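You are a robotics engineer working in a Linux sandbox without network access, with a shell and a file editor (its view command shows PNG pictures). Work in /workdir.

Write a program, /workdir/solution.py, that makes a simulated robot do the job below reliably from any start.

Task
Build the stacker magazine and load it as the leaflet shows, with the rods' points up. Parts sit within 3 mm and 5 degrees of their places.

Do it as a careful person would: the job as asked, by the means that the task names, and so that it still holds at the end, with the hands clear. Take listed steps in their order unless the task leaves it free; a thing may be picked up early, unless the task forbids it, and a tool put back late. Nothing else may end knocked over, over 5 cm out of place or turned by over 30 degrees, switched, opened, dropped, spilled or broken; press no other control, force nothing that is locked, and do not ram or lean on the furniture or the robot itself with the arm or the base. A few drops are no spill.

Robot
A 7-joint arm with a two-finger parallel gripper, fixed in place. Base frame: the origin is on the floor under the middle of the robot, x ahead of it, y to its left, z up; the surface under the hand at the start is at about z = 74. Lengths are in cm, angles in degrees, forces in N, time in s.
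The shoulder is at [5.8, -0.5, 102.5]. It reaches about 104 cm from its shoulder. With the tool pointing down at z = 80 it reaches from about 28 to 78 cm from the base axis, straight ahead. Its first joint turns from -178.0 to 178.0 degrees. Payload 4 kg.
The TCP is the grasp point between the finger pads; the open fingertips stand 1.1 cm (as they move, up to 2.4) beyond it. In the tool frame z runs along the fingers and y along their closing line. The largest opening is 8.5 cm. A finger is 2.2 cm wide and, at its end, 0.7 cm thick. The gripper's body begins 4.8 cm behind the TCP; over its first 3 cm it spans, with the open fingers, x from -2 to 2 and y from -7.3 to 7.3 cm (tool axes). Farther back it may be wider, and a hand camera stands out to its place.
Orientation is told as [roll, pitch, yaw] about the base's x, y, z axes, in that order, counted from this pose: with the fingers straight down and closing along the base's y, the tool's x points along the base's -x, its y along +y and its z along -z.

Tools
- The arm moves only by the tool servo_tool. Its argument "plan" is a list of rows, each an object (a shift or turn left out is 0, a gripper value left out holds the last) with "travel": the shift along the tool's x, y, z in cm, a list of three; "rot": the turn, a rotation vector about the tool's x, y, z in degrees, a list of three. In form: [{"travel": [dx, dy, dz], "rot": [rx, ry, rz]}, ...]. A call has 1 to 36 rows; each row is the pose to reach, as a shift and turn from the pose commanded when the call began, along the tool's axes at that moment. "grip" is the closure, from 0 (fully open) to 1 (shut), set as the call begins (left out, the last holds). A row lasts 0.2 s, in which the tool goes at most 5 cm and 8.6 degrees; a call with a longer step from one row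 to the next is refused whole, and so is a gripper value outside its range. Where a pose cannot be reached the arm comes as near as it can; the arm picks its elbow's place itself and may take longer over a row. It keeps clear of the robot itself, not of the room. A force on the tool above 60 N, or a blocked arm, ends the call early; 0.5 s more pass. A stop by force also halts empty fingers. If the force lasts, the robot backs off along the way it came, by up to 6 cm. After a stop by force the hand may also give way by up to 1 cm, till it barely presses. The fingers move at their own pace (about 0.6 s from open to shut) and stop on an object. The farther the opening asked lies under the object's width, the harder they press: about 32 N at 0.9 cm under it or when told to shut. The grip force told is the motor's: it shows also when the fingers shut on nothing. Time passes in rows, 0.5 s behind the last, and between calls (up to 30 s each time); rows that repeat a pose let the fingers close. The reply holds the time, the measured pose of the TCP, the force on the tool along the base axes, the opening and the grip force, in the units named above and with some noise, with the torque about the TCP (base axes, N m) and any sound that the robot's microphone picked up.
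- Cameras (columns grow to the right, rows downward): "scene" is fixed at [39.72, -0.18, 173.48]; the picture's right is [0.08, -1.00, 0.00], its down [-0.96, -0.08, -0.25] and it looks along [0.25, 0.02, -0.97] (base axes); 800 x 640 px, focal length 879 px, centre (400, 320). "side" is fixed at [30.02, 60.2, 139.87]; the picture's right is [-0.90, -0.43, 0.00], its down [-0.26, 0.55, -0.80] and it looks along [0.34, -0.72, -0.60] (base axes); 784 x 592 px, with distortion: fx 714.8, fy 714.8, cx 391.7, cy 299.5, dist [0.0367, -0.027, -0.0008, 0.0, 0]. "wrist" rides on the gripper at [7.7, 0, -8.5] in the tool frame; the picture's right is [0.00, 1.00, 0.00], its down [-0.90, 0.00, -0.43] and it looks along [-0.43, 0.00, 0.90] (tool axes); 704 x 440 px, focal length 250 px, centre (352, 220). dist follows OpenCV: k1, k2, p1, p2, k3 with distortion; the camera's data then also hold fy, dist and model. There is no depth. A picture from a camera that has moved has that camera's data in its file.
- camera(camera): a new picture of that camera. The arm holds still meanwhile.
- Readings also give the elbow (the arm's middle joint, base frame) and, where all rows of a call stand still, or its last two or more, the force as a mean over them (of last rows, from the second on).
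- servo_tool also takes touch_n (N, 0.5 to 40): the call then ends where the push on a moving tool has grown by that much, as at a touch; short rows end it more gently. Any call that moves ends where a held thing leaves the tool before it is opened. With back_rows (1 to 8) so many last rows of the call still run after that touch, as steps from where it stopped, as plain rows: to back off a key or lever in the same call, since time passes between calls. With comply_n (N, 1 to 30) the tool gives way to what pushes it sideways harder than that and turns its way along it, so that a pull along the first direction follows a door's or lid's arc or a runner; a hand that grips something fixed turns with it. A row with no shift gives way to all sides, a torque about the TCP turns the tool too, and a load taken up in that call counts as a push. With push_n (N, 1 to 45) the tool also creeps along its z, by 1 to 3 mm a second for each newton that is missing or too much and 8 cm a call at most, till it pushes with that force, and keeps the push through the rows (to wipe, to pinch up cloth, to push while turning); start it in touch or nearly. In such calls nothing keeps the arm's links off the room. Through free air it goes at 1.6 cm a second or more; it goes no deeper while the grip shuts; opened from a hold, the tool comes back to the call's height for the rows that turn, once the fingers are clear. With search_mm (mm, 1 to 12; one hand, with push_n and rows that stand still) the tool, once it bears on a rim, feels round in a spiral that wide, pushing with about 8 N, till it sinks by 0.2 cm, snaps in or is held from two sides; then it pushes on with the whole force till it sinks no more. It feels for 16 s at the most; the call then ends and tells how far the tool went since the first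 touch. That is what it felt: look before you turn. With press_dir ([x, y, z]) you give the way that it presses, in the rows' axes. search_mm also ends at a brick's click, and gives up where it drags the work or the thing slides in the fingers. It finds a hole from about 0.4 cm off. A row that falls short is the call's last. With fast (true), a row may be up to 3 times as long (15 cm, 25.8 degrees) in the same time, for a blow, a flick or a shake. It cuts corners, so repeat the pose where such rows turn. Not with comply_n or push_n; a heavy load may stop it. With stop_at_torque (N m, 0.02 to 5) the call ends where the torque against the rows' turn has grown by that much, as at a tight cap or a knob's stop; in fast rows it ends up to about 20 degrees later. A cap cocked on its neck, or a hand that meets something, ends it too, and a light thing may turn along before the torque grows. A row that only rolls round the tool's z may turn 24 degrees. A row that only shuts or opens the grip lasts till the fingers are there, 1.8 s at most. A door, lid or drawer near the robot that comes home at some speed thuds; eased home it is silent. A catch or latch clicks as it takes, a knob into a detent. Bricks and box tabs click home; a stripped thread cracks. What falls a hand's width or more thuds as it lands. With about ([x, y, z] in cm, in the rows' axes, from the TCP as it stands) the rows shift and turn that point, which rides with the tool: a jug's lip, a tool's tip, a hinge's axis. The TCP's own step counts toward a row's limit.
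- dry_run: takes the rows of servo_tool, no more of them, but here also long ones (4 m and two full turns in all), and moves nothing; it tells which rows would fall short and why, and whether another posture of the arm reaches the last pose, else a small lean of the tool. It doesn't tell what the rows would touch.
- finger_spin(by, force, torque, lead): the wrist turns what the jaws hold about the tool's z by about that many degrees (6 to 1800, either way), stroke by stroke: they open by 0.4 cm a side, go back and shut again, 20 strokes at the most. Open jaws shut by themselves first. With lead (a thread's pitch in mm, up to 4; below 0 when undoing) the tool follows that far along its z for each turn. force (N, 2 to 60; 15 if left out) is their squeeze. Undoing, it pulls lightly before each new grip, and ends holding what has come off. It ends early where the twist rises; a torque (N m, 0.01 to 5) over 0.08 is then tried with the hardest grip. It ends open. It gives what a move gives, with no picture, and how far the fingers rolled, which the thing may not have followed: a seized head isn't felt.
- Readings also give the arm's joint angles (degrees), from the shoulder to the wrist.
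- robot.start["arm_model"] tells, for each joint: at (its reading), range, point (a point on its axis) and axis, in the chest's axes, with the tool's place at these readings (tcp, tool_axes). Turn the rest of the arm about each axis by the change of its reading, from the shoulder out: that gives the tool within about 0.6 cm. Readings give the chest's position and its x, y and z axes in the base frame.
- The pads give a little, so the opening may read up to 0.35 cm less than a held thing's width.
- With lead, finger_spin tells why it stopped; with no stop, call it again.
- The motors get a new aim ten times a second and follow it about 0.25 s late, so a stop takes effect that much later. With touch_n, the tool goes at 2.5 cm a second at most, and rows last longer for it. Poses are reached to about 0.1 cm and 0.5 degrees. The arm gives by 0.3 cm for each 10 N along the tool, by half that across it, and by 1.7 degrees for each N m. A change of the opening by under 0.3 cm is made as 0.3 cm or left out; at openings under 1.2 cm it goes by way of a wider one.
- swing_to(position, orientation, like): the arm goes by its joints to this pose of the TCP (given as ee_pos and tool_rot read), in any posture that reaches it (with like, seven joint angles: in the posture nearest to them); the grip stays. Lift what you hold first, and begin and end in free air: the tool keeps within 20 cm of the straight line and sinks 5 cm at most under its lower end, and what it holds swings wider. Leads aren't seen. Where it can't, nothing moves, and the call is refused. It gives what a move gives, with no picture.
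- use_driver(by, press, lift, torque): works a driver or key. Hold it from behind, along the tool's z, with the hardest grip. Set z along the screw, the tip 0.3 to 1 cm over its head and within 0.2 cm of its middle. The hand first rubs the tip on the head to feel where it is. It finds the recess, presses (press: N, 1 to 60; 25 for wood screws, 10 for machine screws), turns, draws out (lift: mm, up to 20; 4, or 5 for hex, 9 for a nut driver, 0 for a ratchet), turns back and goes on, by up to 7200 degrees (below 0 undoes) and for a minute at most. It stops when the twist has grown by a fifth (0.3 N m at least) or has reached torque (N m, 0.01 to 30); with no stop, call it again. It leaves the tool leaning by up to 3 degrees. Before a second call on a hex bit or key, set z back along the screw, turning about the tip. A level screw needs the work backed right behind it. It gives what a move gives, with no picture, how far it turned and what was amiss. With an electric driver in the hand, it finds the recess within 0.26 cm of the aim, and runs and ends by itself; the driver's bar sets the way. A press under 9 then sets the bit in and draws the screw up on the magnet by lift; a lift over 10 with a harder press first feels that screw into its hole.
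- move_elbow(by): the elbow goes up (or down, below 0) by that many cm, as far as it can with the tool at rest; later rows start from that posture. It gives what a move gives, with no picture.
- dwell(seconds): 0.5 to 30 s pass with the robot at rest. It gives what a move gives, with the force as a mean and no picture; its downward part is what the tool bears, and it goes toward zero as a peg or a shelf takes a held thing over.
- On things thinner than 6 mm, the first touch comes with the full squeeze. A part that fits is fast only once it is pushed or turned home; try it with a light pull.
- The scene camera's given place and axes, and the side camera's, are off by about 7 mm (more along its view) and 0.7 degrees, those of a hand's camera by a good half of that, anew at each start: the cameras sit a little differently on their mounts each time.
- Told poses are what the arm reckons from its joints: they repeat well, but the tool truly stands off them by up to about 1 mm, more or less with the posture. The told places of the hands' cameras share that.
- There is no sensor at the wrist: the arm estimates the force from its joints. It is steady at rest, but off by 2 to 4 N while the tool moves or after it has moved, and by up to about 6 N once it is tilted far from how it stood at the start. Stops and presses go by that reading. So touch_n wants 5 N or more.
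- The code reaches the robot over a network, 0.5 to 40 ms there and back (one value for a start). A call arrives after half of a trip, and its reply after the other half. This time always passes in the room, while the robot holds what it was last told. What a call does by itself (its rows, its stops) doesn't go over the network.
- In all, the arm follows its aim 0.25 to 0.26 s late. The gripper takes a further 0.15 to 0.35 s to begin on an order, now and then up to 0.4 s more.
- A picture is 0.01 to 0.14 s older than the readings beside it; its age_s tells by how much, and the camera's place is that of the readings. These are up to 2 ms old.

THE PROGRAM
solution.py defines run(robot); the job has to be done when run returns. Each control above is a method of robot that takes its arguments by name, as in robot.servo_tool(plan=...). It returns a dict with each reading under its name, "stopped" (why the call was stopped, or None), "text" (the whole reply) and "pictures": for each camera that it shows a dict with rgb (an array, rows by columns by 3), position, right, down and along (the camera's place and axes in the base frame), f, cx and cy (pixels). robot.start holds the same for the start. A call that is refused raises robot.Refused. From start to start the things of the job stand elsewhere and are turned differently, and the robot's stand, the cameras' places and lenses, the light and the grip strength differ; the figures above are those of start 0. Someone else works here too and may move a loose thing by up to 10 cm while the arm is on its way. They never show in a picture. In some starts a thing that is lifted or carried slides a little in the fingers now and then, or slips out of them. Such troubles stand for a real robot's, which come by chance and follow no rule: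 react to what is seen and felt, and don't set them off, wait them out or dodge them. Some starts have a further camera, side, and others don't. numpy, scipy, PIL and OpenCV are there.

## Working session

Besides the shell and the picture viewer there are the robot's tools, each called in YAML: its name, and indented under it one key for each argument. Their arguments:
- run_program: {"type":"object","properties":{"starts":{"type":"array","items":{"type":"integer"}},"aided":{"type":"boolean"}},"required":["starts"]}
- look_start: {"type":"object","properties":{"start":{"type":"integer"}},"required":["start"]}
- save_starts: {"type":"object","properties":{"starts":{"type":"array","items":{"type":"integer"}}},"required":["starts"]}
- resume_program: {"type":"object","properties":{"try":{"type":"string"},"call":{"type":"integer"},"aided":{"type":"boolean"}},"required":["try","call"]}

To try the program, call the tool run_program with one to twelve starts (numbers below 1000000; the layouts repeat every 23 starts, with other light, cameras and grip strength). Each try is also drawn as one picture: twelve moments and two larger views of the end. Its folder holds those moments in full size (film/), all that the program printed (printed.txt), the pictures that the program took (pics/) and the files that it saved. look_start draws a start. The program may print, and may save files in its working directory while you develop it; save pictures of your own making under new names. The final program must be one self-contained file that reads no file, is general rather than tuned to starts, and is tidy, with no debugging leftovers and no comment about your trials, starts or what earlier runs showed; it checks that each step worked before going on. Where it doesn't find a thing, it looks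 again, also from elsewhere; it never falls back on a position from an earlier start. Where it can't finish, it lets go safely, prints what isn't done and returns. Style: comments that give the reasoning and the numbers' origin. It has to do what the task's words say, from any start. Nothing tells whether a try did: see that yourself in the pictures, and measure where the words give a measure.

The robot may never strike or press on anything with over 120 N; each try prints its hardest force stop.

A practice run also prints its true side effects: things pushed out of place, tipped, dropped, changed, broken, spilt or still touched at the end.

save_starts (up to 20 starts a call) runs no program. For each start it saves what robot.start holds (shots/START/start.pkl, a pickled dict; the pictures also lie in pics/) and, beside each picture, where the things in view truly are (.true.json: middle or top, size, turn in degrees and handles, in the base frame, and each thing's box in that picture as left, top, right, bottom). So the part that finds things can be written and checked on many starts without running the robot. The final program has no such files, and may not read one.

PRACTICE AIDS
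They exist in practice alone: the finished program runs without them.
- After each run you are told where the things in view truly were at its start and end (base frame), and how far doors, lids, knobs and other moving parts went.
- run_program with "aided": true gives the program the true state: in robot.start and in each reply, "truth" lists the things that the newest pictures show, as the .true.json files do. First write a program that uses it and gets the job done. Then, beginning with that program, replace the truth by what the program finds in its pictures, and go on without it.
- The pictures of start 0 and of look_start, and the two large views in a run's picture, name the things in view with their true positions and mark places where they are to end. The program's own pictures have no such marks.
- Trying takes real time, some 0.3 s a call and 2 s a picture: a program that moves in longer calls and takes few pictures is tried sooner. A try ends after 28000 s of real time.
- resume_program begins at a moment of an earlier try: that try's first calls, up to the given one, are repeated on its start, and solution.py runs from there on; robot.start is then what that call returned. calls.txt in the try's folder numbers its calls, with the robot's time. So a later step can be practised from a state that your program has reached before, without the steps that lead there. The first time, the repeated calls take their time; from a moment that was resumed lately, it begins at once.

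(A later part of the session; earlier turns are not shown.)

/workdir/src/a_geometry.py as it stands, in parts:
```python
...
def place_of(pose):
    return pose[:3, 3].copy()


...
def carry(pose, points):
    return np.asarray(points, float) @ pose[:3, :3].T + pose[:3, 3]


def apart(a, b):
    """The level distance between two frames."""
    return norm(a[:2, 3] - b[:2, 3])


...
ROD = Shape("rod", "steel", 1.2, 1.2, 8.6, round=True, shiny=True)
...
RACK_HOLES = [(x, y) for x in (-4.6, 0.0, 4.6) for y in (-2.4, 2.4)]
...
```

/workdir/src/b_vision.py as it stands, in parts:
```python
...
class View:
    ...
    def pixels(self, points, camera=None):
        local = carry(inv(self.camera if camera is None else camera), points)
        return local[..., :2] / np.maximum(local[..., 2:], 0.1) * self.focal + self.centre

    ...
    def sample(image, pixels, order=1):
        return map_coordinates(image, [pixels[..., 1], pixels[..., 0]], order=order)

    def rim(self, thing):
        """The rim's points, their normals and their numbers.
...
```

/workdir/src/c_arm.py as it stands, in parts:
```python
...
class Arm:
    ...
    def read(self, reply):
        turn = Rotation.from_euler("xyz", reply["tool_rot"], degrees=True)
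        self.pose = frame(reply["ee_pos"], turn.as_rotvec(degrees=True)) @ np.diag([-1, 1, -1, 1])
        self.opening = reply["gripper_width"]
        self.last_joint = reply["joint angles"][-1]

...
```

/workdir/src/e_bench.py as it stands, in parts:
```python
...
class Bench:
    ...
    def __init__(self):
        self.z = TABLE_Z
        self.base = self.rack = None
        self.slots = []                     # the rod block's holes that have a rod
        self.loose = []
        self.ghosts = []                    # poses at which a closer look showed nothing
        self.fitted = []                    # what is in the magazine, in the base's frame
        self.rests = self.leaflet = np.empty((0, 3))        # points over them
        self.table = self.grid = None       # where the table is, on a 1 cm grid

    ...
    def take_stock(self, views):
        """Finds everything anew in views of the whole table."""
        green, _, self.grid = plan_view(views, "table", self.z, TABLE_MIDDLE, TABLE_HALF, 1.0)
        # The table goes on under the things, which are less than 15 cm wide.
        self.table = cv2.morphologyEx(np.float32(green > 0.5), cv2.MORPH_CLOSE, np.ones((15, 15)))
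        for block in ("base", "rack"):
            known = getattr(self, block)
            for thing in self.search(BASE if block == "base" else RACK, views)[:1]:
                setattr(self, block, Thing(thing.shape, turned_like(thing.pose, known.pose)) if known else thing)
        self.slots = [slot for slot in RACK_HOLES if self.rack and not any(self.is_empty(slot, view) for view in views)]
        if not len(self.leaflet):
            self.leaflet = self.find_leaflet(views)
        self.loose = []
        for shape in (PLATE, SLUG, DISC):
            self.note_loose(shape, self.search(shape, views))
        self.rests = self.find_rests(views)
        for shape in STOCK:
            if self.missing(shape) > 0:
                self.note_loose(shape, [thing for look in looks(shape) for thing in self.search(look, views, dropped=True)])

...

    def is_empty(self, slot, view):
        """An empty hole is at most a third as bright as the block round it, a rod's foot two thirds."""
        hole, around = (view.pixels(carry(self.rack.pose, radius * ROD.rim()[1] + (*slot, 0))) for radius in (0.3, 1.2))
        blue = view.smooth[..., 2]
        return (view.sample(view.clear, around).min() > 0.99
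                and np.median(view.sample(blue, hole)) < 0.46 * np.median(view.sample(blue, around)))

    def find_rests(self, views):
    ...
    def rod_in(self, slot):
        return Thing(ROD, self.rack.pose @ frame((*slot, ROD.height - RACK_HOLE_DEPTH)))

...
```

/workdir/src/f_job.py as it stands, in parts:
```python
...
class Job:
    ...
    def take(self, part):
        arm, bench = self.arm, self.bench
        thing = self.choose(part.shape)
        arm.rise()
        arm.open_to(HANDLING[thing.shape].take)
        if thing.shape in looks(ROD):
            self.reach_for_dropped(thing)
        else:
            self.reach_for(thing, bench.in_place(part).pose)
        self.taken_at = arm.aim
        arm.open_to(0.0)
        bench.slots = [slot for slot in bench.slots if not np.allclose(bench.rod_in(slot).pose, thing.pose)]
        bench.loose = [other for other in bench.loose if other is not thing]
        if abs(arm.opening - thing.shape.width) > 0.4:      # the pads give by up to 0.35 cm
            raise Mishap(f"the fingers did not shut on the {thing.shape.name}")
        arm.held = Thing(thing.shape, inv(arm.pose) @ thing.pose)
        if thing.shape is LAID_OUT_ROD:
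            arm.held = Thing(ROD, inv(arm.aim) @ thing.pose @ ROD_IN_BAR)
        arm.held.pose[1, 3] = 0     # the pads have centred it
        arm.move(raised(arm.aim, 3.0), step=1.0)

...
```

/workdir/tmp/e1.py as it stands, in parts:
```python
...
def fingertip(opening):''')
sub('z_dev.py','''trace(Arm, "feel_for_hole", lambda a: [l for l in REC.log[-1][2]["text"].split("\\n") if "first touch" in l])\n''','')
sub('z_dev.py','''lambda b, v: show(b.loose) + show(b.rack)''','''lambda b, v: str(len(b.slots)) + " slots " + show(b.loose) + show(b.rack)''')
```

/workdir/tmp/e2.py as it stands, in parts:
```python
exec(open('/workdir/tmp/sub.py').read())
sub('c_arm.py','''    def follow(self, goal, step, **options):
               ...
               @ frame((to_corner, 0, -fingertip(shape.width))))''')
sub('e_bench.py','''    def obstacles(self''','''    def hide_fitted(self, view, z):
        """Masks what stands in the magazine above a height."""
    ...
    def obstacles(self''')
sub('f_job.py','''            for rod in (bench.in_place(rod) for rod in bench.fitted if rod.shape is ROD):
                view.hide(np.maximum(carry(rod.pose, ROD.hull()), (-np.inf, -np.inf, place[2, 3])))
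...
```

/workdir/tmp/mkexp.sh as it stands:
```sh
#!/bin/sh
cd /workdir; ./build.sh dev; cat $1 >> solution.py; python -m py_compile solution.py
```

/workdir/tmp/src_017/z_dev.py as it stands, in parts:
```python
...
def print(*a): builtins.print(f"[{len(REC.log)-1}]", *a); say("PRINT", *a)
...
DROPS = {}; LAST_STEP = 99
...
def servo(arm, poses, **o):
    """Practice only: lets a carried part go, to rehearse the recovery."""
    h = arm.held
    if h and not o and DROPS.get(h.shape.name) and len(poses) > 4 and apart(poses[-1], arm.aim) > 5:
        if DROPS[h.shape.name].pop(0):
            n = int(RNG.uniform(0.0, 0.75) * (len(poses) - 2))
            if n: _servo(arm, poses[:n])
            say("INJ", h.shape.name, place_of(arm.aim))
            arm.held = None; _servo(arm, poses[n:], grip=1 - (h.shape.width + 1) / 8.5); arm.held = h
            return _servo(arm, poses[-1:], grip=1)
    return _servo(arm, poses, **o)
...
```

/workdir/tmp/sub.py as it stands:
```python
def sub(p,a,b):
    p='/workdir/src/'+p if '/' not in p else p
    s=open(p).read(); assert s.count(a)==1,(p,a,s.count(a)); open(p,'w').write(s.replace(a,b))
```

View /workdir/tmp/v.png

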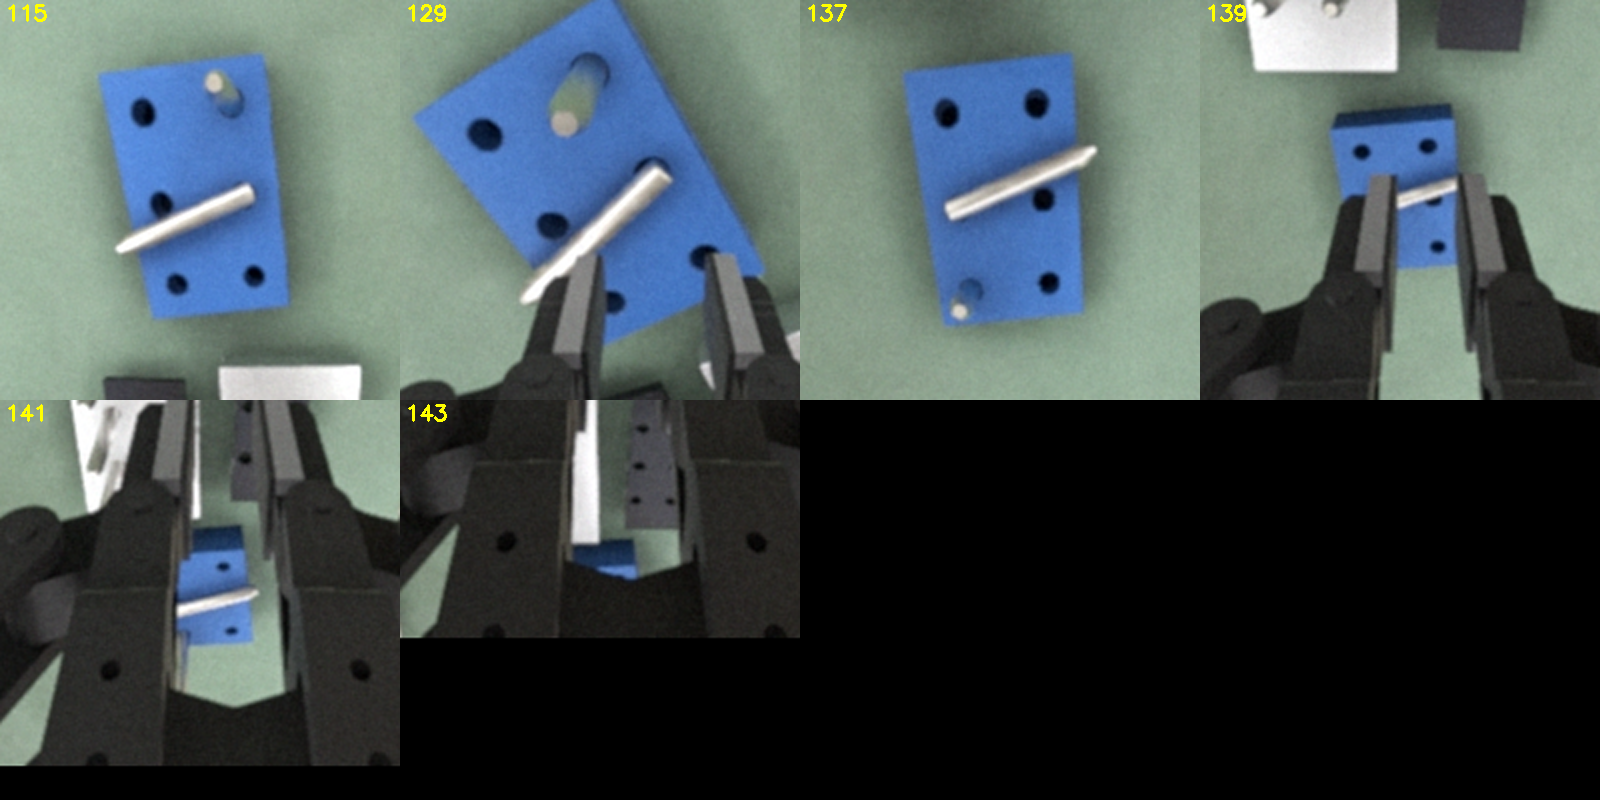

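```bash
cd /workdir && python - <<'E'
exec(open('/workdir/tmp/sub.py').read())
sub('e_bench.py','''        self.slots = [slot for slot in RACK_HOLES if self.rack and not any(self.is_empty(slot, view) for view in views)]
''','''        self.slots = [slot for slot in RACK_HOLES if self.rack and self.is_filled(slot, views)]
''')
sub('e_bench.py','''    def is_empty(self, slot, view):
        """An empty hole is at most a third as bright as the block round it, a rod's foot two thirds."""
        hole, around = (view.pixels(carry(self.rack.pose, radius * ROD.rim()[1] + (*slot, 0))) for radius in (0.3, 1.2))
        blue = view.smooth[..., 2]
        return (view.sample(view.clear, around).min() > 0.99
                and np.median(view.sample(blue, hole)) < 0.46 * np.median(view.sample(blue, around)))
''','''    def is_filled(self, slot, views):
        """An empty hole is at most a third as bright as the block round it, a rod's foot two thirds.

        A hole under a fallen rod looks filled too, until the fingers have found nothing there.
        """
        for view in views:
            hole, around = (view.pixels(carry(self.rack.pose, radius * ROD.rim()[1] + (*slot, 0)))
                            for radius in (0.3, 1.2))
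            blue = view.smooth[..., 2]
            if (view.sample(view.clear, around).min() > 0.99
                    and np.median(view.sample(blue, hole)) < 0.46 * np.median(view.sample(blue, around))):
                return False
        return slot in self.slots or all(
            norm(place_of(ghost) - place_of(self.rod_in(slot).pose)) > 0.5 for ghost in self.ghosts)
''')
sub('e_bench.py','''# poses at which a closer look showed nothing''','''# poses at which a closer look or a grip found nothing''')
sub('f_job.py','''give by up to 0.35 cm
''','''give by up to 0.35 cm
            bench.ghosts.append(thing.pose)
''')
E
sed -n '/^\[22[0-9]/,/^\[30/p' runs/020_start15/log.txt | cut -c1-170
```

```text
[220  416] refresh spacer disc@[ 73.65 -11.68  75.98]h-0l0.0 -> True sup 1.00 TRUE [73.6, -11.7, 75.6] y-66.0 t0
[220  416] refresh spacer disc@[ 73.63 -11.66  75.98]h-0l0.0 -> True sup 0.98 TRUE [73.6, -11.7, 75.6] y-66.0 t0
[224  422] take  -> None w4.97
[225  423] STOP stopped in row 4: the held thing left the tool; the commanded pose is now the measured one
[225  423] PRINT the spacer disc slipped out of the fingers; looking again
[234  434] take_stock  -> None 0 slots [0, 0, 0, 0]()
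[242  452] is_seated spacer disc@[-2.6  0.   3.6]h0l0.0 -> False 
[242  452] choose  -> spacer disc@[77.81 -7.21 74.78]h0l0.0 
[245  458] refresh spacer disc@[77.75 -7.26 74.78]h0l0.0 -> True sup 1.00 TRUE [77.7, -7.3, 74.4] y42.0 t0
[247  462] refresh spacer disc@[77.73 -7.27 74.78]h0l0.0 -> True sup 0.96 TRUE [77.7, -7.3, 74.4] y42.0 t0
[247  462] refresh spacer disc@[77.74 -7.27 74.78]h0l0.0 -> True sup 0.98 TRUE [77.7, -7.3, 74.4] y42.0 t0
[251  468] take  -> None w5.01
[257  482] set_aside  -> None 
[257  482] choose  -> spacer disc@[ 66.   -10.    74.78]h45l0.0 
[260  488] refresh spacer disc@[65.98 -9.95 74.78]h45l0.0 -> True sup 1.00 TRUE [65.9, -10.0, 74.4] y84.0 t0
[262  492] refresh spacer disc@[65.99 -9.99 74.78]h45l0.0 -> True sup 0.96 TRUE [65.9, -10.0, 74.4] y84.0 t0
[262  492] refresh spacer disc@[65.98 -9.97 74.78]h45l0.0 -> True sup 1.00 TRUE [65.9, -10.0, 74.4] y84.0 t0
[266  498] take  -> None w4.97
[267  500] STOP stopped in row 5: the held thing left the tool; the commanded pose is now the measured one
[267  500] PRINT the spacer disc slipped out of the fingers; looking again
[276  509] take_stock  -> None 0 slots [0, 0, 0, 0]()
[283  524] is_seated spacer disc@[-2.6  0.   3.6]h0l0.0 -> False 
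[283  524] choose  -> spacer disc@[ 65.29 -10.02  74.78]h0l0.0 
[287  532] refresh spacer disc@[ 65.3  -10.03  74.78]h0l0.0 -> True sup 1.00 TRUE [65.2, -10.1, 74.4] y83.0 t0
[289  536] refresh spacer disc@[ 65.29 -10.04  74.78]h0l0.0 -> True sup 1.00 TRUE [65.2, -10.1, 74.4] y83.0 t0
[289  536] refresh spacer disc@[ 65.29 -10.03  74.78]h0l0.0 -> True sup 1.00 TRUE [65.2, -10.1, 74.4] y83.0 t0
[293  542] take  -> None w4.97
[297  550] check_hold  -> None held [ 0.08 -0.01  2.03]h-75l8.5 mid [69.47  8.09 84.21] TRUE [69.5, 8.0, 84.5] y-112.0 t0
[297  550] refresh base@[69.51  5.1  76.58]h-90l0.0 -> True sup 0.90 TRUE [69.5, 5.0, 75.3] y-90.0 t0
[300  557] insert [69.53  7.32 82.18]h90l8.5 -> True [69.56  7.33 82.26]h90l8.3
```

```bash
cd /workdir && python - <<'E'
import pickle,glob,numpy as np
np.set_printoptions(suppress=True,precision=1)
for d in sorted(glob.glob('runs/*/calls.pkl')):
    L=pickle.load(open(d,'rb'))
    for i,(n,kw,r) in enumerate(L):
        if r.get('stopped') and 'left the tool' in r['stopped']:
            j=i
            while L[j][1].get('grip')!=1.0: j-=1
            print(d[5:-10],i,'calls since grip',i-j,'dt %.1f'%(r['t']-L[j][2]['t']),'w',L[j][2]['gripper_width'],'from',np.array(L[j][2]['ee_pos']),'at',np.array(r['ee_pos']),len(kw['plan']),r['stopped'][:18], {k:v for k,v in kw.items() if k!='plan'})
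E
ls runs | grep -c start
```

```text
010_start10 31 calls since grip 2 dt 2.3 w 1.2 from [65.4 35.6 82.1] at [65.4 35.6 92. ] 3 stopped in row 3:  {}
010_start10 64 calls since grip 2 dt 2.2 w 1.2 from [70.2 27.7 82. ] at [70.3 27.7 90.2] 3 stopped in row 3:  {}
010_start15 80 calls since grip 2 dt 2.1 w 1.2 from [58.9 27.4 81.8] at [58.8 27.4 89.3] 3 stopped in row 3:  {}
013_start210 281 calls since grip 2 dt 2.8 w 5.0 from [ 86.6 -20.5  77.1] at [ 86.5 -20.5  87.5] 5 stopped in row 4:  {}
013_start227 53 calls since grip 2 dt 2.7 w 1.2 from [61.8 24.1 81.9] at [61.8 24.  91.9] 5 stopped in row 4:  {}
013_start227 116 calls since grip 3 dt 5.3 w 1.2 from [66.5 19.4 81.9] at [62.8  5.1 91.8] 10 stopped in row 10: {}
015_start15 34 calls since grip 3 dt 5.6 w 1.2 from [54.5 25.3 81.8] at [71.3 10.2 91.7] 10 stopped in row 10: {}
015_start15 292 calls since grip 4 dt 6.0 w 1.2 from [69.2 42.2 76.9] at [60.7 41.8 85.3] 20 stopped in row 5:  {'touch_n': 8.0}
015_start20 189 calls since grip 1 dt 1.5 w 1.15 from [46.1 -3.3 76.5] at [46.  -3.3 79.5] 5 stopped in row 5:  {}
018_start10 178 calls since grip 3 dt 5.0 w 1.2 from [71.7 34.1 82.2] at [64.6 18.8 94.8] 6 stopped in row 6:  {}
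020_start14 112 calls since grip 2 dt 3.1 w 1.2 from [51.9 36.7 81.9] at [51.9 36.6 93.2] 6 stopped in row 4:  {}
020_start15 225 calls since grip 2 dt 2.9 w 4.97 from [ 73.7 -11.7  77.5] at [ 73.6 -11.6  86.8] 5 stopped in row 4:  {}
020_start15 267 calls since grip 2 dt 2.9 w 4.97 from [65.9 -9.9 76.2] at [ 66.  -10.   86.8] 5 stopped in row 5:  {}
62
```

```bash
cd /workdir && python - <<'E'
exec(open('/workdir/tmp/sub.py').read())
sub('z_dev.py','''    if h and not o and DROPS.get(h.shape.name) and len(poses) > 4 and apart(poses[-1], arm.aim) > 5:
        if DROPS[h.shape.name].pop(0):
            n = int(RNG.uniform(0.0, 0.75) * (len(poses) - 2))
''','''    if h and not o and DROPS.get(h.shape.name) and len(poses) > 3:
        todo = DROPS[h.shape.name]
        is_lift = apart(poses[-1], arm.aim) < 1 and poses[-1][2, 3] > arm.aim[2, 3] + 3.5
        is_carry = apart(poses[-1], arm.aim) > 5 and len(poses) > 4
        if (is_lift if todo[0] == 2 else is_carry) and todo.pop(0):
            n = int(RNG.uniform(0.2, 1.0) * (len(poses) - 2))
''')
E
cat > tmp/exp_flat.py <<'E'

def plan_drops(rng):
    d = {"lift plate": [int(rng.choice([0, 1, 1, 2]))], "slug": [0] * 6, "spacer disc": [0] * 3}
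    for k in rng.choice(6, 2, replace=False): d["slug"][k] = int(rng.choice([1, 1, 2]))
    d["spacer disc"][rng.integers(3)] = int(rng.choice([1, 1, 2]))
    return d
ATTEMPTS = 5
E
sh tmp/mkexp.sh tmp/exp_flat.py
```

```text
1566 solution.py
```

run_program:
  starts: [14,4,6,7,12,17]
  aided: true

```text
start 14: the program ran to its end; ended at 1030 s after 564 calls; force stops 0; side effects: none; picture: runs/021_start14/film.png
truly, at the start (base frame, cm): guide rod middle [46.7, 40.8, 78.9], turned -85.0 degrees; guide rod middle [47.1, 36.2, 78.9], turned -85.0 degrees; guide rod middle [47.6, 31.6, 78.9], turned -85.0 degrees; guide rod middle [51.5, 41.2, 78.9], turned -85.0 degrees; guide rod middle [51.9, 36.7, 78.9], turned -85.0 degrees; guide rod middle [52.3, 32.1, 78.9], turned -85.0 degrees; lift plate middle [43.8, 14.8, 75.6], turned -92.0 degrees; sawn slug middle [67.1, 9.1, 75.0], turned -75.0 degrees; sawn slug middle [35.1, 4.3, 75.0], turned 151.0 degrees; spacer disc middle [71.8, -1.7, 75.6], turned -95.0 degrees; sawn slug middle [43.1, -17.4, 75.0], turned -59.0 degrees; sawn slug middle [41.3, -6.7, 75.0], turned -100.0 degrees; spacer disc middle [71.0, -10.1, 75.6], turned -95.0 degrees; pad rest middle [71.4, -5.9, 74.6], turned -95.0 degrees; magazine base middle [54.5, 15.0, 75.3], turned -90.0 degrees; plate rest middle [43.8, 14.8, 74.6], turned -92.0 degrees
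truly, at the end (base frame, cm): guide rod middle [52.7, 20.2, 79.1], turned -106.0 degrees; guide rod middle [56.4, 15.1, 79.1], turned -90.0 degrees; guide rod middle [56.3, 20.2, 79.1], turned -120.0 degrees; guide rod middle [52.7, 9.8, 79.1], turned -123.0 degrees; guide rod middle [52.7, 15.1, 79.1], turned -150.0 degrees; guide rod middle [56.3, 9.8, 79.1], turned -105.0 degrees; lift plate middle [54.5, 15.1, 77.0], turned -90.0 degrees; sawn slug middle [54.5, 12.4, 81.2], turned 0.0 degrees; sawn slug middle [54.6, 17.6, 78.4], turned -134.0 degrees; spacer disc middle [54.5, 12.6, 79.8], turned -45.0 degrees; sawn slug middle [54.6, 17.6, 81.2], turned 70.0 degrees; sawn slug middle [54.5, 12.5, 78.4], turned -6.0 degrees; spacer disc middle [54.5, 17.7, 79.8], turned 40.0 degrees; magazine base middle [54.5, 15.0, 75.3], turned -90.0 degrees; plate rest middle [39.0, 16.4, 74.6], turned -90.0 degrees; rod block middle [49.5, 36.4, 75.5], turned -85.0 degrees
[159] the lift plate slipped out of the fingers; looking again
[192] the lift plate is not where it was; looking again
[231] the lift plate is not seen well or can't be reached; looking again
[331] the slug slipped out of the fingers; looking again
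[353] the slug is not where it was; looking again
[400] the spacer disc slipped out of the fingers; looking again
[446] the spacer disc slipped out of the fingers; looking again
[511] the slug slipped out of the fingers; looking again
[563] The magazine is built and loaded.

start 4: the program ran to its end; ended at 665 s after 375 calls; force stops 0; side effects: none; picture: runs/021_start4/film.png
truly, at the start (base frame, cm): guide rod middle [49.3, 23.6, 78.9], turned -53.0 degrees; guide rod middle [52.1, 19.9, 78.9], turned -53.0 degrees; guide rod middle [54.9, 16.2, 78.9], turned -53.0 degrees; guide rod middle [53.2, 26.5, 78.9], turned -53.0 degrees; guide rod middle [55.9, 22.8, 78.9], turned -53.0 degrees; guide rod middle [58.7, 19.1, 78.9], turned -53.0 degrees; lift plate middle [50.5, 0.5, 75.1], turned -122.0 degrees; sawn slug middle [60.3, -16.3, 75.0], turned 42.0 degrees; sawn slug middle [78.1, -2.7, 75.0], turned 56.0 degrees; spacer disc middle [72.1, -16.4, 75.6], turned -62.0 degrees; sawn slug middle [45.9, -28.3, 75.0], turned 64.0 degrees; sawn slug middle [50.5, -19.4, 75.0], turned -108.0 degrees; spacer disc middle [76.1, -23.8, 75.6], turned -62.0 degrees; plate rest middle [52.5, 0.0, 74.6], turned -90.0 degrees; magazine base middle [64.5, 0.0, 75.3], turned -90.0 degrees; rod block middle [54.0, 21.3, 75.5], turned -53.0 degrees
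truly, at the end (base frame, cm): guide rod middle [66.3, 5.2, 79.1], turned -45.0 degrees; guide rod middle [66.3, 0.0, 79.1], turned 2.0 degrees; guide rod middle [66.3, -5.2, 79.1], turned -120.0 degrees; guide rod middle [62.7, 5.2, 79.1], turned -29.0 degrees; guide rod middle [62.7, 0.0, 79.1], turned -30.0 degrees; guide rod middle [62.7, -5.2, 79.1], turned -75.0 degrees; lift plate middle [64.5, 0.0, 77.0], turned 90.0 degrees; sawn slug middle [64.4, 2.5, 81.2], turned -160.0 degrees; sawn slug middle [64.5, -2.5, 81.2], turned -69.0 degrees; spacer disc middle [64.5, 2.6, 79.8], turned 43.0 degrees; sawn slug middle [64.5, -2.6, 78.4], turned 5.0 degrees; sawn slug middle [64.6, 2.6, 78.4], turned 11.0 degrees; spacer disc middle [64.6, -2.6, 79.8], turned -150.0 degrees; magazine base middle [64.5, 0.0, 75.3], turned -90.0 degrees; plate rest middle [52.5, 0.0, 74.6], turned -90.0 degrees; pad rest middle [74.1, -20.1, 74.6], turned -62.0 degrees
[159] the lift plate slipped out of the fingers; looking again
[264] the spacer disc slipped out of the fingers; looking again
[311] the slug slipped out of the fingers; looking again
[338] the slug slipped out of the fingers; looking again
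[374] The magazine is built and loaded.

start 6: the program ran to its end; ended at 812 s after 450 calls; force stops 0; side effects: none; picture: runs/021_start6/film.png
truly, at the start (base frame, cm): guide rod middle [62.7, 36.5, 78.9], turned -89.0 degrees; guide rod middle [62.7, 31.9, 78.9], turned -89.0 degrees; guide rod middle [62.8, 27.3, 78.9], turned -89.0 degrees; guide rod middle [67.4, 36.6, 78.9], turned -89.0 degrees; guide rod middle [67.5, 32.0, 78.9], turned -89.0 degrees; guide rod middle [67.6, 27.4, 78.9], turned -89.0 degrees; lift plate middle [55.9, 10.8, 75.6], turned 85.0 degrees; sawn slug middle [81.4, 5.4, 75.0], turned -96.0 degrees; sawn slug middle [83.4, 18.0, 75.0], turned -66.0 degrees; spacer disc middle [71.2, -11.4, 75.6], turned -98.0 degrees; sawn slug middle [55.5, -13.4, 75.0], turned -72.0 degrees; sawn slug middle [82.9, -11.6, 75.0], turned -110.0 degrees; spacer disc middle [70.0, -19.7, 75.6], turned -98.0 degrees; pad rest middle [70.6, -15.5, 74.6], turned -98.0 degrees; plate rest middle [57.5, 10.0, 74.6], turned -90.0 degrees; magazine base middle [69.5, 10.0, 75.3], turned -90.0 degrees
truly, at the end (base frame, cm): guide rod middle [71.3, 4.8, 79.1], turned -75.0 degrees; guide rod middle [71.3, 10.0, 79.1], turned -90.0 degrees; guide rod middle [71.3, 15.3, 79.1], turned -121.0 degrees; guide rod middle [67.7, 4.8, 79.1], turned -105.0 degrees; guide rod middle [67.7, 10.0, 79.1], turned -105.0 degrees; guide rod middle [67.7, 15.2, 79.1], turned -135.0 degrees; lift plate middle [69.5, 10.0, 77.0], turned -90.0 degrees; sawn slug middle [69.6, 7.5, 78.4], turned 97.0 degrees; sawn slug middle [69.6, 7.4, 81.2], turned 9.0 degrees; spacer disc middle [69.7, 12.6, 79.8], turned -22.0 degrees; sawn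 slug middle [69.6, 12.6, 78.4], turned 34.0 degrees; sawn slug middle [69.5, 12.6, 81.2], turned 82.0 degrees; spacer disc middle [69.6, 7.4, 79.8], turned -98.0 degrees; magazine base middle [69.5, 10.0, 75.3], turned -90.0 degrees; plate rest middle [55.8, 10.0, 74.6], turned -90.0 degrees; pad rest middle [70.6, -15.5, 74.6], turned -98.0 degrees
[159] the lift plate slipped out of the fingers; looking again
[236] the slug slipped out of the fingers; looking again
[285] the spacer disc slipped out of the fingers; looking again
[346] the spacer disc does not go in; looking again
[396] the slug slipped out of the fingers; looking again
[449] The magazine is built and loaded.

start 7: the program ran to its end; ended at 898 s after 485 calls; force stops 0; side effects: none; picture: runs/021_start7/film.png
truly, at the start (base frame, cm): guide rod middle [59.8, 36.7, 78.9], turned -89.0 degrees; guide rod middle [59.9, 32.1, 78.9], turned -89.0 degrees; guide rod middle [59.9, 27.5, 78.9], turned -89.0 degrees; guide rod middle [64.6, 36.7, 78.9], turned -89.0 degrees; guide rod middle [64.7, 32.1, 78.9], turned -89.0 degrees; guide rod middle [64.7, 27.5, 78.9], turned -89.0 degrees; lift plate middle [54.6, 12.3, 75.2], turned 53.0 degrees; sawn slug middle [53.2, -3.1, 75.0], turned -15.0 degrees; sawn slug middle [81.9, 13.4, 75.0], turned 83.0 degrees; spacer disc middle [76.5, -10.0, 75.6], turned -62.0 degrees; sawn slug middle [65.8, -11.5, 75.0], turned -83.0 degrees; sawn slug middle [60.5, -27.2, 75.0], turned 45.0 degrees; spacer disc middle [80.4, -17.4, 75.6], turned -62.0 degrees; plate rest middle [57.0, 9.9, 74.6], turned -91.0 degrees; pad rest middle [78.5, -13.7, 74.6], turned -62.0 degrees; magazine base middle [69.5, 10.0, 75.3], turned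 -90.0 degrees
truly, at the end (base frame, cm): guide rod middle [67.7, 15.2, 79.1], turned -105.0 degrees; guide rod middle [71.3, 10.0, 79.1], turned -88.0 degrees; guide rod middle [71.3, 15.2, 79.1], turned -120.0 degrees; guide rod middle [67.7, 4.7, 79.1], turned -90.0 degrees; guide rod middle [67.7, 10.1, 79.1], turned -152.0 degrees; guide rod middle [71.3, 4.8, 79.1], turned -105.0 degrees; lift plate middle [69.5, 10.0, 77.0], turned 90.0 degrees; sawn slug middle [69.6, 12.6, 78.4], turned 60.0 degrees; sawn slug middle [69.5, 12.6, 81.2], turned 158.0 degrees; spacer disc middle [69.5, 7.4, 79.8], turned -158.0 degrees; sawn slug middle [69.5, 7.4, 78.4], turned 22.0 degrees; sawn slug middle [69.0, 7.6, 82.5], turned -168.0 degrees; spacer disc middle [69.6, 12.7, 79.8], turned 41.0 degrees; pad rest middle [78.5, -13.7, 74.6], turned -62.0 degrees; plate rest middle [57.0, 9.9, 74.6], turned -91.0 degrees
[211] the spacer disc slipped out of the fingers; looking again
[309] the slug slipped out of the fingers; looking again
[329] the slug is not where it was; looking again
[365] the slug is not where it was; looking again
[393] the slug is not where it was; looking again
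[412] the slug is not where it was; looking again
[441] the slug is not where it was; looking again
[459] the slug is not where it was; looking again
[484] Stopped: a slug could not be fitted. Not fitted: slug.

start 12: the program ran to its end; ended at 634 s after 367 calls; force stops 0; side effects: none; picture: runs/021_start12/film.png
truly, at the start (base frame, cm): guide rod middle [51.3, 33.8, 78.9], turned -118.0 degrees; guide rod middle [49.1, 29.7, 78.9], turned -118.0 degrees; guide rod middle [47.0, 25.6, 78.9], turned -118.0 degrees; guide rod middle [55.5, 31.5, 78.9], turned -118.0 degrees; guide rod middle [53.4, 27.5, 78.9], turned -118.0 degrees; guide rod middle [51.2, 23.4, 78.9], turned -118.0 degrees; lift plate middle [43.0, 3.3, 75.6], turned -102.0 degrees; sawn slug middle [72.3, 3.1, 75.0], turned 177.0 degrees; sawn slug middle [55.0, -26.6, 75.0], turned 75.0 degrees; spacer disc middle [63.4, -18.0, 75.6], turned -89.0 degrees; sawn slug middle [54.6, -12.6, 75.0], turned 120.0 degrees; sawn slug middle [71.4, -33.3, 75.0], turned -151.0 degrees; spacer disc middle [63.7, -26.4, 75.6], turned -89.0 degrees
truly, at the end (base frame, cm): guide rod middle [57.7, 5.0, 79.1], turned -136.0 degrees; guide rod middle [61.3, -0.2, 79.1], turned -178.0 degrees; guide rod middle [61.3, 10.2, 79.1], turned -121.0 degrees; guide rod middle [57.7, -0.2, 79.1], turned -150.0 degrees; guide rod middle [57.7, 10.2, 79.1], turned -136.0 degrees; guide rod middle [61.3, 5.0, 79.1], turned -105.0 degrees; lift plate middle [59.5, 5.0, 77.0], turned -90.0 degrees; sawn slug middle [59.6, 7.6, 81.2], turned -93.0 degrees; sawn slug middle [59.6, 2.4, 78.4], turned -166.0 degrees; spacer disc middle [59.5, 7.6, 79.8], turned 76.0 degrees; sawn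 slug middle [59.5, 7.6, 78.4], turned -135.0 degrees; sawn slug middle [59.6, 2.4, 81.2], turned -32.0 degrees; spacer disc middle [59.5, 2.5, 79.8], turned 46.0 degrees; magazine base middle [59.5, 5.0, 75.3], turned -90.0 degrees; plate rest middle [43.1, 3.3, 74.6], turned -102.0 degrees; pad rest middle [63.5, -22.2, 74.6], turned -89.0 degrees
[159] the lift plate slipped out of the fingers; looking again
[203] the slug slipped out of the fingers; looking again
[249] the spacer disc slipped out of the fingers; looking again
[331] the slug slipped out of the fingers; looking again
[366] The magazine is built and loaded.

start 17: the program ran to its end; ended at 523 s after 288 calls; force stops 0; side effects: none; picture: runs/021_start17/film.png
truly, at the start (base frame, cm): guide rod middle [50.1, 32.1, 78.9], turned -89.0 degrees; guide rod middle [50.2, 27.5, 78.9], turned -89.0 degrees; guide rod middle [50.3, 22.9, 78.9], turned -89.0 degrees; guide rod middle [54.9, 32.2, 78.9], turned -89.0 degrees; guide rod middle [55.0, 27.6, 78.9], turned -89.0 degrees; guide rod middle [55.1, 23.0, 78.9], turned -89.0 degrees; lift plate middle [40.4, -4.3, 74.4], turned -95.0 degrees; sawn slug middle [59.3, -32.9, 75.0], turned 106.0 degrees; sawn slug middle [71.8, -16.1, 75.0], turned 176.0 degrees; spacer disc middle [61.2, -11.5, 75.6], turned -91.0 degrees; sawn slug middle [53.8, -14.8, 75.0], turned 89.0 degrees; sawn slug middle [78.4, -26.6, 75.0], turned 39.0 degrees; spacer disc middle [61.1, -19.9, 75.6], turned -91.0 degrees; rod block middle [52.6, 27.5, 75.5], turned -89.0 degrees
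truly, at the end (base frame, cm): guide rod middle [57.7, 10.2, 79.1], turned -105.0 degrees; guide rod middle [61.3, 5.0, 79.1], turned -90.0 degrees; guide rod middle [61.3, 10.2, 79.1], turned -130.0 degrees; guide rod middle [57.7, -0.2, 79.1], turned -120.0 degrees; guide rod middle [57.7, 5.0, 79.1], turned -146.0 degrees; guide rod middle [61.3, -0.2, 79.1], turned 165.0 degrees; lift plate middle [40.4, -4.3, 74.4], turned -95.0 degrees; sawn slug middle [59.3, -32.9, 75.0], turned 106.0 degrees; sawn slug middle [71.8, -16.1, 75.0], turned 176.0 degrees; spacer disc middle [61.2, -11.5, 75.6], turned -91.0 degrees; sawn slug middle [53.8, -14.8, 75.0], turned 89.0 degrees; sawn slug middle [78.4, -26.6, 75.0], turned 39.0 degrees; spacer disc middle [61.1, -19.9, 75.6], turned -91.0 degrees; magazine base middle [59.5, 5.0, 75.3], turned -90.0 degrees; plate rest middle [47.5, 5.0, 74.6], turned -90.0 degrees; leaflet middle [83.4, 10.7, 87.3], turned -88.0 degrees
[122] the rod slipped out of the fingers; looking again
[181] the lift plate is not where it was; looking again
[203] the lift plate is not where it was; looking again
[225] the lift plate is not where it was; looking again
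[249] the lift plate is not where it was; looking again
[271] the lift plate is not where it was; looking again
[287] Stopped: a lift plate could not be fitted. Not fitted: lift plate, slug, slug, spacer disc, spacer disc, slug, slug.
```

```bash
cd /workdir && wc -l src/*.py && python tmp/sum.py 021 2>&1 | head -80
```

```text
  242 src/a_geometry.py
  355 src/b_vision.py
  128 src/c_arm.py
  110 src/d_planning.py
  195 src/e_bench.py
  442 src/f_job.py
   94 src/z_dev.py
 1566 total
021_start12 maxF 5 [157] INJ lift plate [55.92  6.03 86.61]; [159] PRINT the lift plate slipped out of the fingers; looking again; [201] INJ slug [ 55.12 -26.66  79.9 ]; [203] PRINT the slug slipped out of the fingers; looking again; [219] is_seated slug@[2.6 0.  2.8]h0l0.0 -> False ; [247] INJ spacer disc [ 63.53 -18.04  82.57]; [249] PRINT the spacer disc slipped out of the fingers; looking again; [265] is_seated spacer disc@[-2.6  0.   3.6]h0l0.0 -> False ; [277] hold supNone err[0.05 0.03 0.06] tilt180; [329] INJ slug [ 71.33 -33.23  82.55]; [331] PRINT the slug slipped out of the fingers; looking again; [348] is_seated slug@[2.6 0.  5.6]h0l0.0 -> False ; [366] PRINT The magazine is built and loaded.; cpu 42.7
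021_start14 maxF 7 [157] INJ lift plate [47.14 17.05 86.58]; [159] PRINT the lift plate slipped out of the fingers; looking again; [177] is_seated lift plate@[0.  0.  0.8]h0l0.0 -> False ; [189] nudge lift plate@[45.09 15.9  76.37]h-90l10.0 -> None ; [192] refresh lift plate@[45.09 15.9  76.37]h-90l10.0 -> False sup 0.34 TRUE [46.9, 15.9, 75.4] y-90.0 t162; [192] PRINT the lift plate is not where it was; looking again; [208] is_seated lift plate@[0.  0.  0.8]h0l0.0 -> False ; [211] refresh lift plate@[46.5  16.68 75.53]h-88l18.4 -> True sup 0.60 TRUE [46.9, 15.9, 75.4] y-90.0 t162; [213] refresh lift plate@[46.55 16.56 75.4 ]h-88l17.3 -> True sup 0.65 TRUE [46.9, 15.9, 75.4] y-90.0 t162; [220] nudge lift plate@[42.7  16.59 76.49]h-88l17.3 -> None ; [231] nudge lift plate@[44.05 16.16 75.93]h-90l13.3 -> None ; [231] PRINT the lift plate is not seen well or can't be reached; looking again; [246] is_seated lift plate@[0.  0.  0.8]h0l0.0 -> False ; [256] nudge lift plate@[43.51 17.62 75.76]h-89l15.8 -> None ; [267] nudge lift plate@[42.84 18.39 75.82]h-89l14.8 -> None ; [281] set_aside  -> None ; [295] hold supNone err[-0.04  0.02 -0.14] tilt179; [329] INJ slug [41.34 -6.69 84.97]; [331] PRINT the slug slipped out of the fingers; looking again; [348] is_seated slug@[2.6 0.  2.8]h0l0.0 -> False ; [353] refresh slug@[41.69 -4.24 75.97]h0l0.0 -> False sup 0.37 TRUE [38.2, 1.1, 75.0] y-95.0 t0; [353] PRINT the slug is not where it was; looking again; [369] is_seated slug@[2.6 0.  2.8]h0l0.0 -> False ; [381] hold supNone err[-0.01 -0.19 -0.28] tilt3; [398] INJ spacer disc [71.81 -1.65 82.5 ]; [400] PRINT the spacer disc slipped out of the fingers; looking again; [416] is_seated spacer disc@[-2.6  0.   3.6]h0l0.0 -> False ; [428] hold supNone err[ 0.02  0.   -0.45] tilt0; [446] STOP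 stopped in row 4: the held thing left the tool; the commanded pose is now the measured one; [446] PRINT the spacer disc slipped out of the fingers; looking again; [464] is_seated spacer disc@[2.6 0.  3.6]h0l0.0 -> False ; [476] hold supNone err[-0.04  0.11 -0.09] tilt180; [481] set_aside  -> None ; [493] hold supNone err[ 0.01 -0.25 -0.36] tilt180; [511] STOP stopped in row 5: the held thing left the tool; the commanded pose is now the measured one; [511] PRINT the slug slipped out of the fingers; looking again; [527] is_seated slug@[-2.6  0.   5.6]h0l0.0 -> False ; [563] PRINT The magazine is built and loaded.; cpu 122.
021_start17 maxF 7 [35] hold supNone err[-0.09  0.01  2.09] tilt0; [47] insert calls 12 ; [122] STOP stopped in row 3: the held thing left the tool; the commanded pose is now the measured one; [122] PRINT the rod slipped out of the fingers; looking again; [136] is_seated rod@[ 0.  -1.8  6.8]h0l0.0 -> False ; [181] refresh lift plate@[40.36 -4.24 74.76]h-95l0.0 -> False sup 0.19 TRUE [40.4, -4.3, 74.4] y-95.0 t0; [181] PRINT the lift plate is not where it was; looking again; [197] is_seated lift plate@[0.  0.  0.8]h0l0.0 -> False ; [203] refresh lift plate@[40.36 -4.21 74.76]h-95l0.0 -> False sup 0.13 TRUE [40.4, -4.3, 74.4] y-95.0 t0; [203] PRINT the lift plate is not where it was; looking again; [219] is_seated lift plate@[0.  0.  0.8]h0l0.0 -> False ; [225] refresh lift plate@[40.37 -4.23 74.76]h-95l0.0 -> False sup 0.19 TRUE [40.4, -4.3, 74.4] y-95.0 t0; [225] PRINT the lift plate is not where it was; looking again; [243] is_seated lift plate@[0.  0.  0.8]h0l0.0 -> False ; [249] refresh lift plate@[40.37 -4.22 74.76]h-95l0.0 -> False sup 0.25 TRUE [40.4, -4.3, 74.4] y-95.0 t0; [249] PRINT the lift plate is not where it was; looking again; [265] is_seated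 lift plate@[0.  0.  0.8]h0l0.0 -> False ; [271] refresh lift plate@[40.38 -4.21 74.76]h-95l0.0 -> False sup 0.31 TRUE [40.4, -4.3, 74.4] y-95.0 t0; [271] PRINT the lift plate is not where it was; looking again; [287] is_seated lift plate@[0.  0.  0.8]h0l0.0 -> False ; [287] PRINT Stopped: a lift plate could not be fitted. Not fitted: lift plate, slug, slug, spacer disc, spacer disc, slug, slug.; cpu 51.3
021_start4 maxF 5 [157] INJ lift plate [53.54 -0.92 87.04]; [159] PRINT the lift plate slipped out of the fingers; looking again; [178] is_seated lift plate@[0.  0.  0.8]h0l0.0 -> False ; [262] INJ spacer disc [ 74.13 -20.11  86.89]; [264] PRINT the spacer disc slipped out of the fingers; looking again; [280] is_seated spacer disc@[2.6 0.  3.6]h0l0.0 -> False ; [309] INJ slug [64.02  0.75 87.55]; [311] PRINT the slug slipped out of the fingers; looking again; [336] INJ slug [73.49 -3.87 87.54]; [338] PRINT the slug slipped out of the fingers; looking again; [356] is_seated slug@[2.6 0.  5.6]h0l0.0 -> False ; [374] PRINT The magazine is built and loaded.; cpu 49.9
021_start6 maxF 6 [157] INJ lift plate [62.19 12.   86.54]; [159] PRINT the lift plate slipped out of the fingers; looking again; [177] is_seated lift plate@[0.  0.  0.8]h0l0.0 -> False ; [187] nudge lift plate@[61.49 -0.97 74.82]h-90l5.2 -> None ; [199] hold supNone err[-0.09  0.01 -0.03] tilt180; [234] INJ slug [73.92 -0.4  87.54]; [236] PRINT the slug slipped out of the fingers; looking again; [252] is_seated slug@[2.6 0.  2.8]h0l0.0 -> False ; [283] INJ spacer disc [69.73  9.96 86.69]; [285] PRINT the spacer disc slipped out of the fingers; looking again; [302] is_seated spacer disc@[-2.6  0.   3.6]h0l0.0 -> False ; [334] insert calls 3 FAILED; [340] insert calls 3 FAILED; [346] insert calls 3 FAILED; [346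] PRINT the spacer disc does not go in; looking again; [352] set_aside  -> None ; [394] INJ slug [78.16  4.95 87.55]; [396] PRINT the slug slipped out of the fingers; looking again; [413] is_seated slug@[-2.6  0.   5.6]h0l0.0 -> False ; [449] PRINT The magazine is built and loaded.; cpu 79.4
021_start7 maxF 5 [209] INJ spacer disc [73.45  7.26 86.95]; [211] PRINT the spacer disc slipped out of the fingers; looking again; [228] is_seated spacer disc@[-2.6  0.   3.6]h0l0.0 -> False ; [243] set_aside  -> None ; [255] hold supNone err[ 0.01 -0.07 -0.31] tilt0; [277] set_aside  -> None ; [289] hold supNone err[ 0.03 -0.16 -0.31] tilt0; [307] INJ slug [67.24  2.99 87.54]; [309] PRINT the slug slipped out of the fingers; looking again; [326] is_seated slug@[-2.6  0.   5.6]h0l0.0 -> False ; [329] refresh slug@[ 75.28 -15.4   87.76]h-0l30.3 -> False sup 0.00 TRUE [68.9, 8.2, 82.7] y-175.0 t129; [329] PRINT the slug is not where it was; looking again; [344] is_seated slug@[-2.6  0.   5.6]h0l0.0 -> False ; [365] refresh slug@[92.52 -8.18 74.63]h-0l32.8 -> False sup 0.29 TRUE [69.5, 7.4, 78.4] y22.0 t0; [365] PRINT the slug is not where it was; looking again; [381] is_seated slug@[2.6 0.  5.6]h0l0.0 -> False ; [393] refresh slug@[ 83.27 -10.96  81.26]h-2l36.0 -> False sup 0.22 TRUE [69.5, 7.4, 78.4] y22.0 t0; [393] PRINT the slug is not where it was; looking again; [408] is_seated slug@[2.6 0.  5.6]h0l0.0 -> False ; [412] refresh slug@[69.29  7.12 83.05]h4l38.0 -> False sup 0.49 TRUE [69.0, 7.6, 82.5] y-168.0 t141; [412] PRINT the slug is not where it was; looking again; [429] is_seated slug@[2.6 0.  5.6]h0l0.0 -> False ; [441] refresh slug@[ 81.03 -12.98  83.31]h-0l26.7 -> False sup 0.00 TRUE [69.0, 7.6, 82.5] y-168.0 t141; [441] PRINT the slug is not where it was; looking again; [456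] is_seated slug@[2.6 0.  5.6]h0l0.0 -> False ; [459] refresh slug@[92.23 -8.29 74.97]h0l32.7 -> False sup 0.18 TRUE [69.5, 7.4, 78.4] y22.0 t0; [459] PRINT the slug is not where it was; looking again; [475] is_seated slug@[2.6 0.  5.6]h0l0.0 -> False ; [484] PRINT Stopped: a slug could not be fitted. Not fitted: slug.; cpu 116.
```

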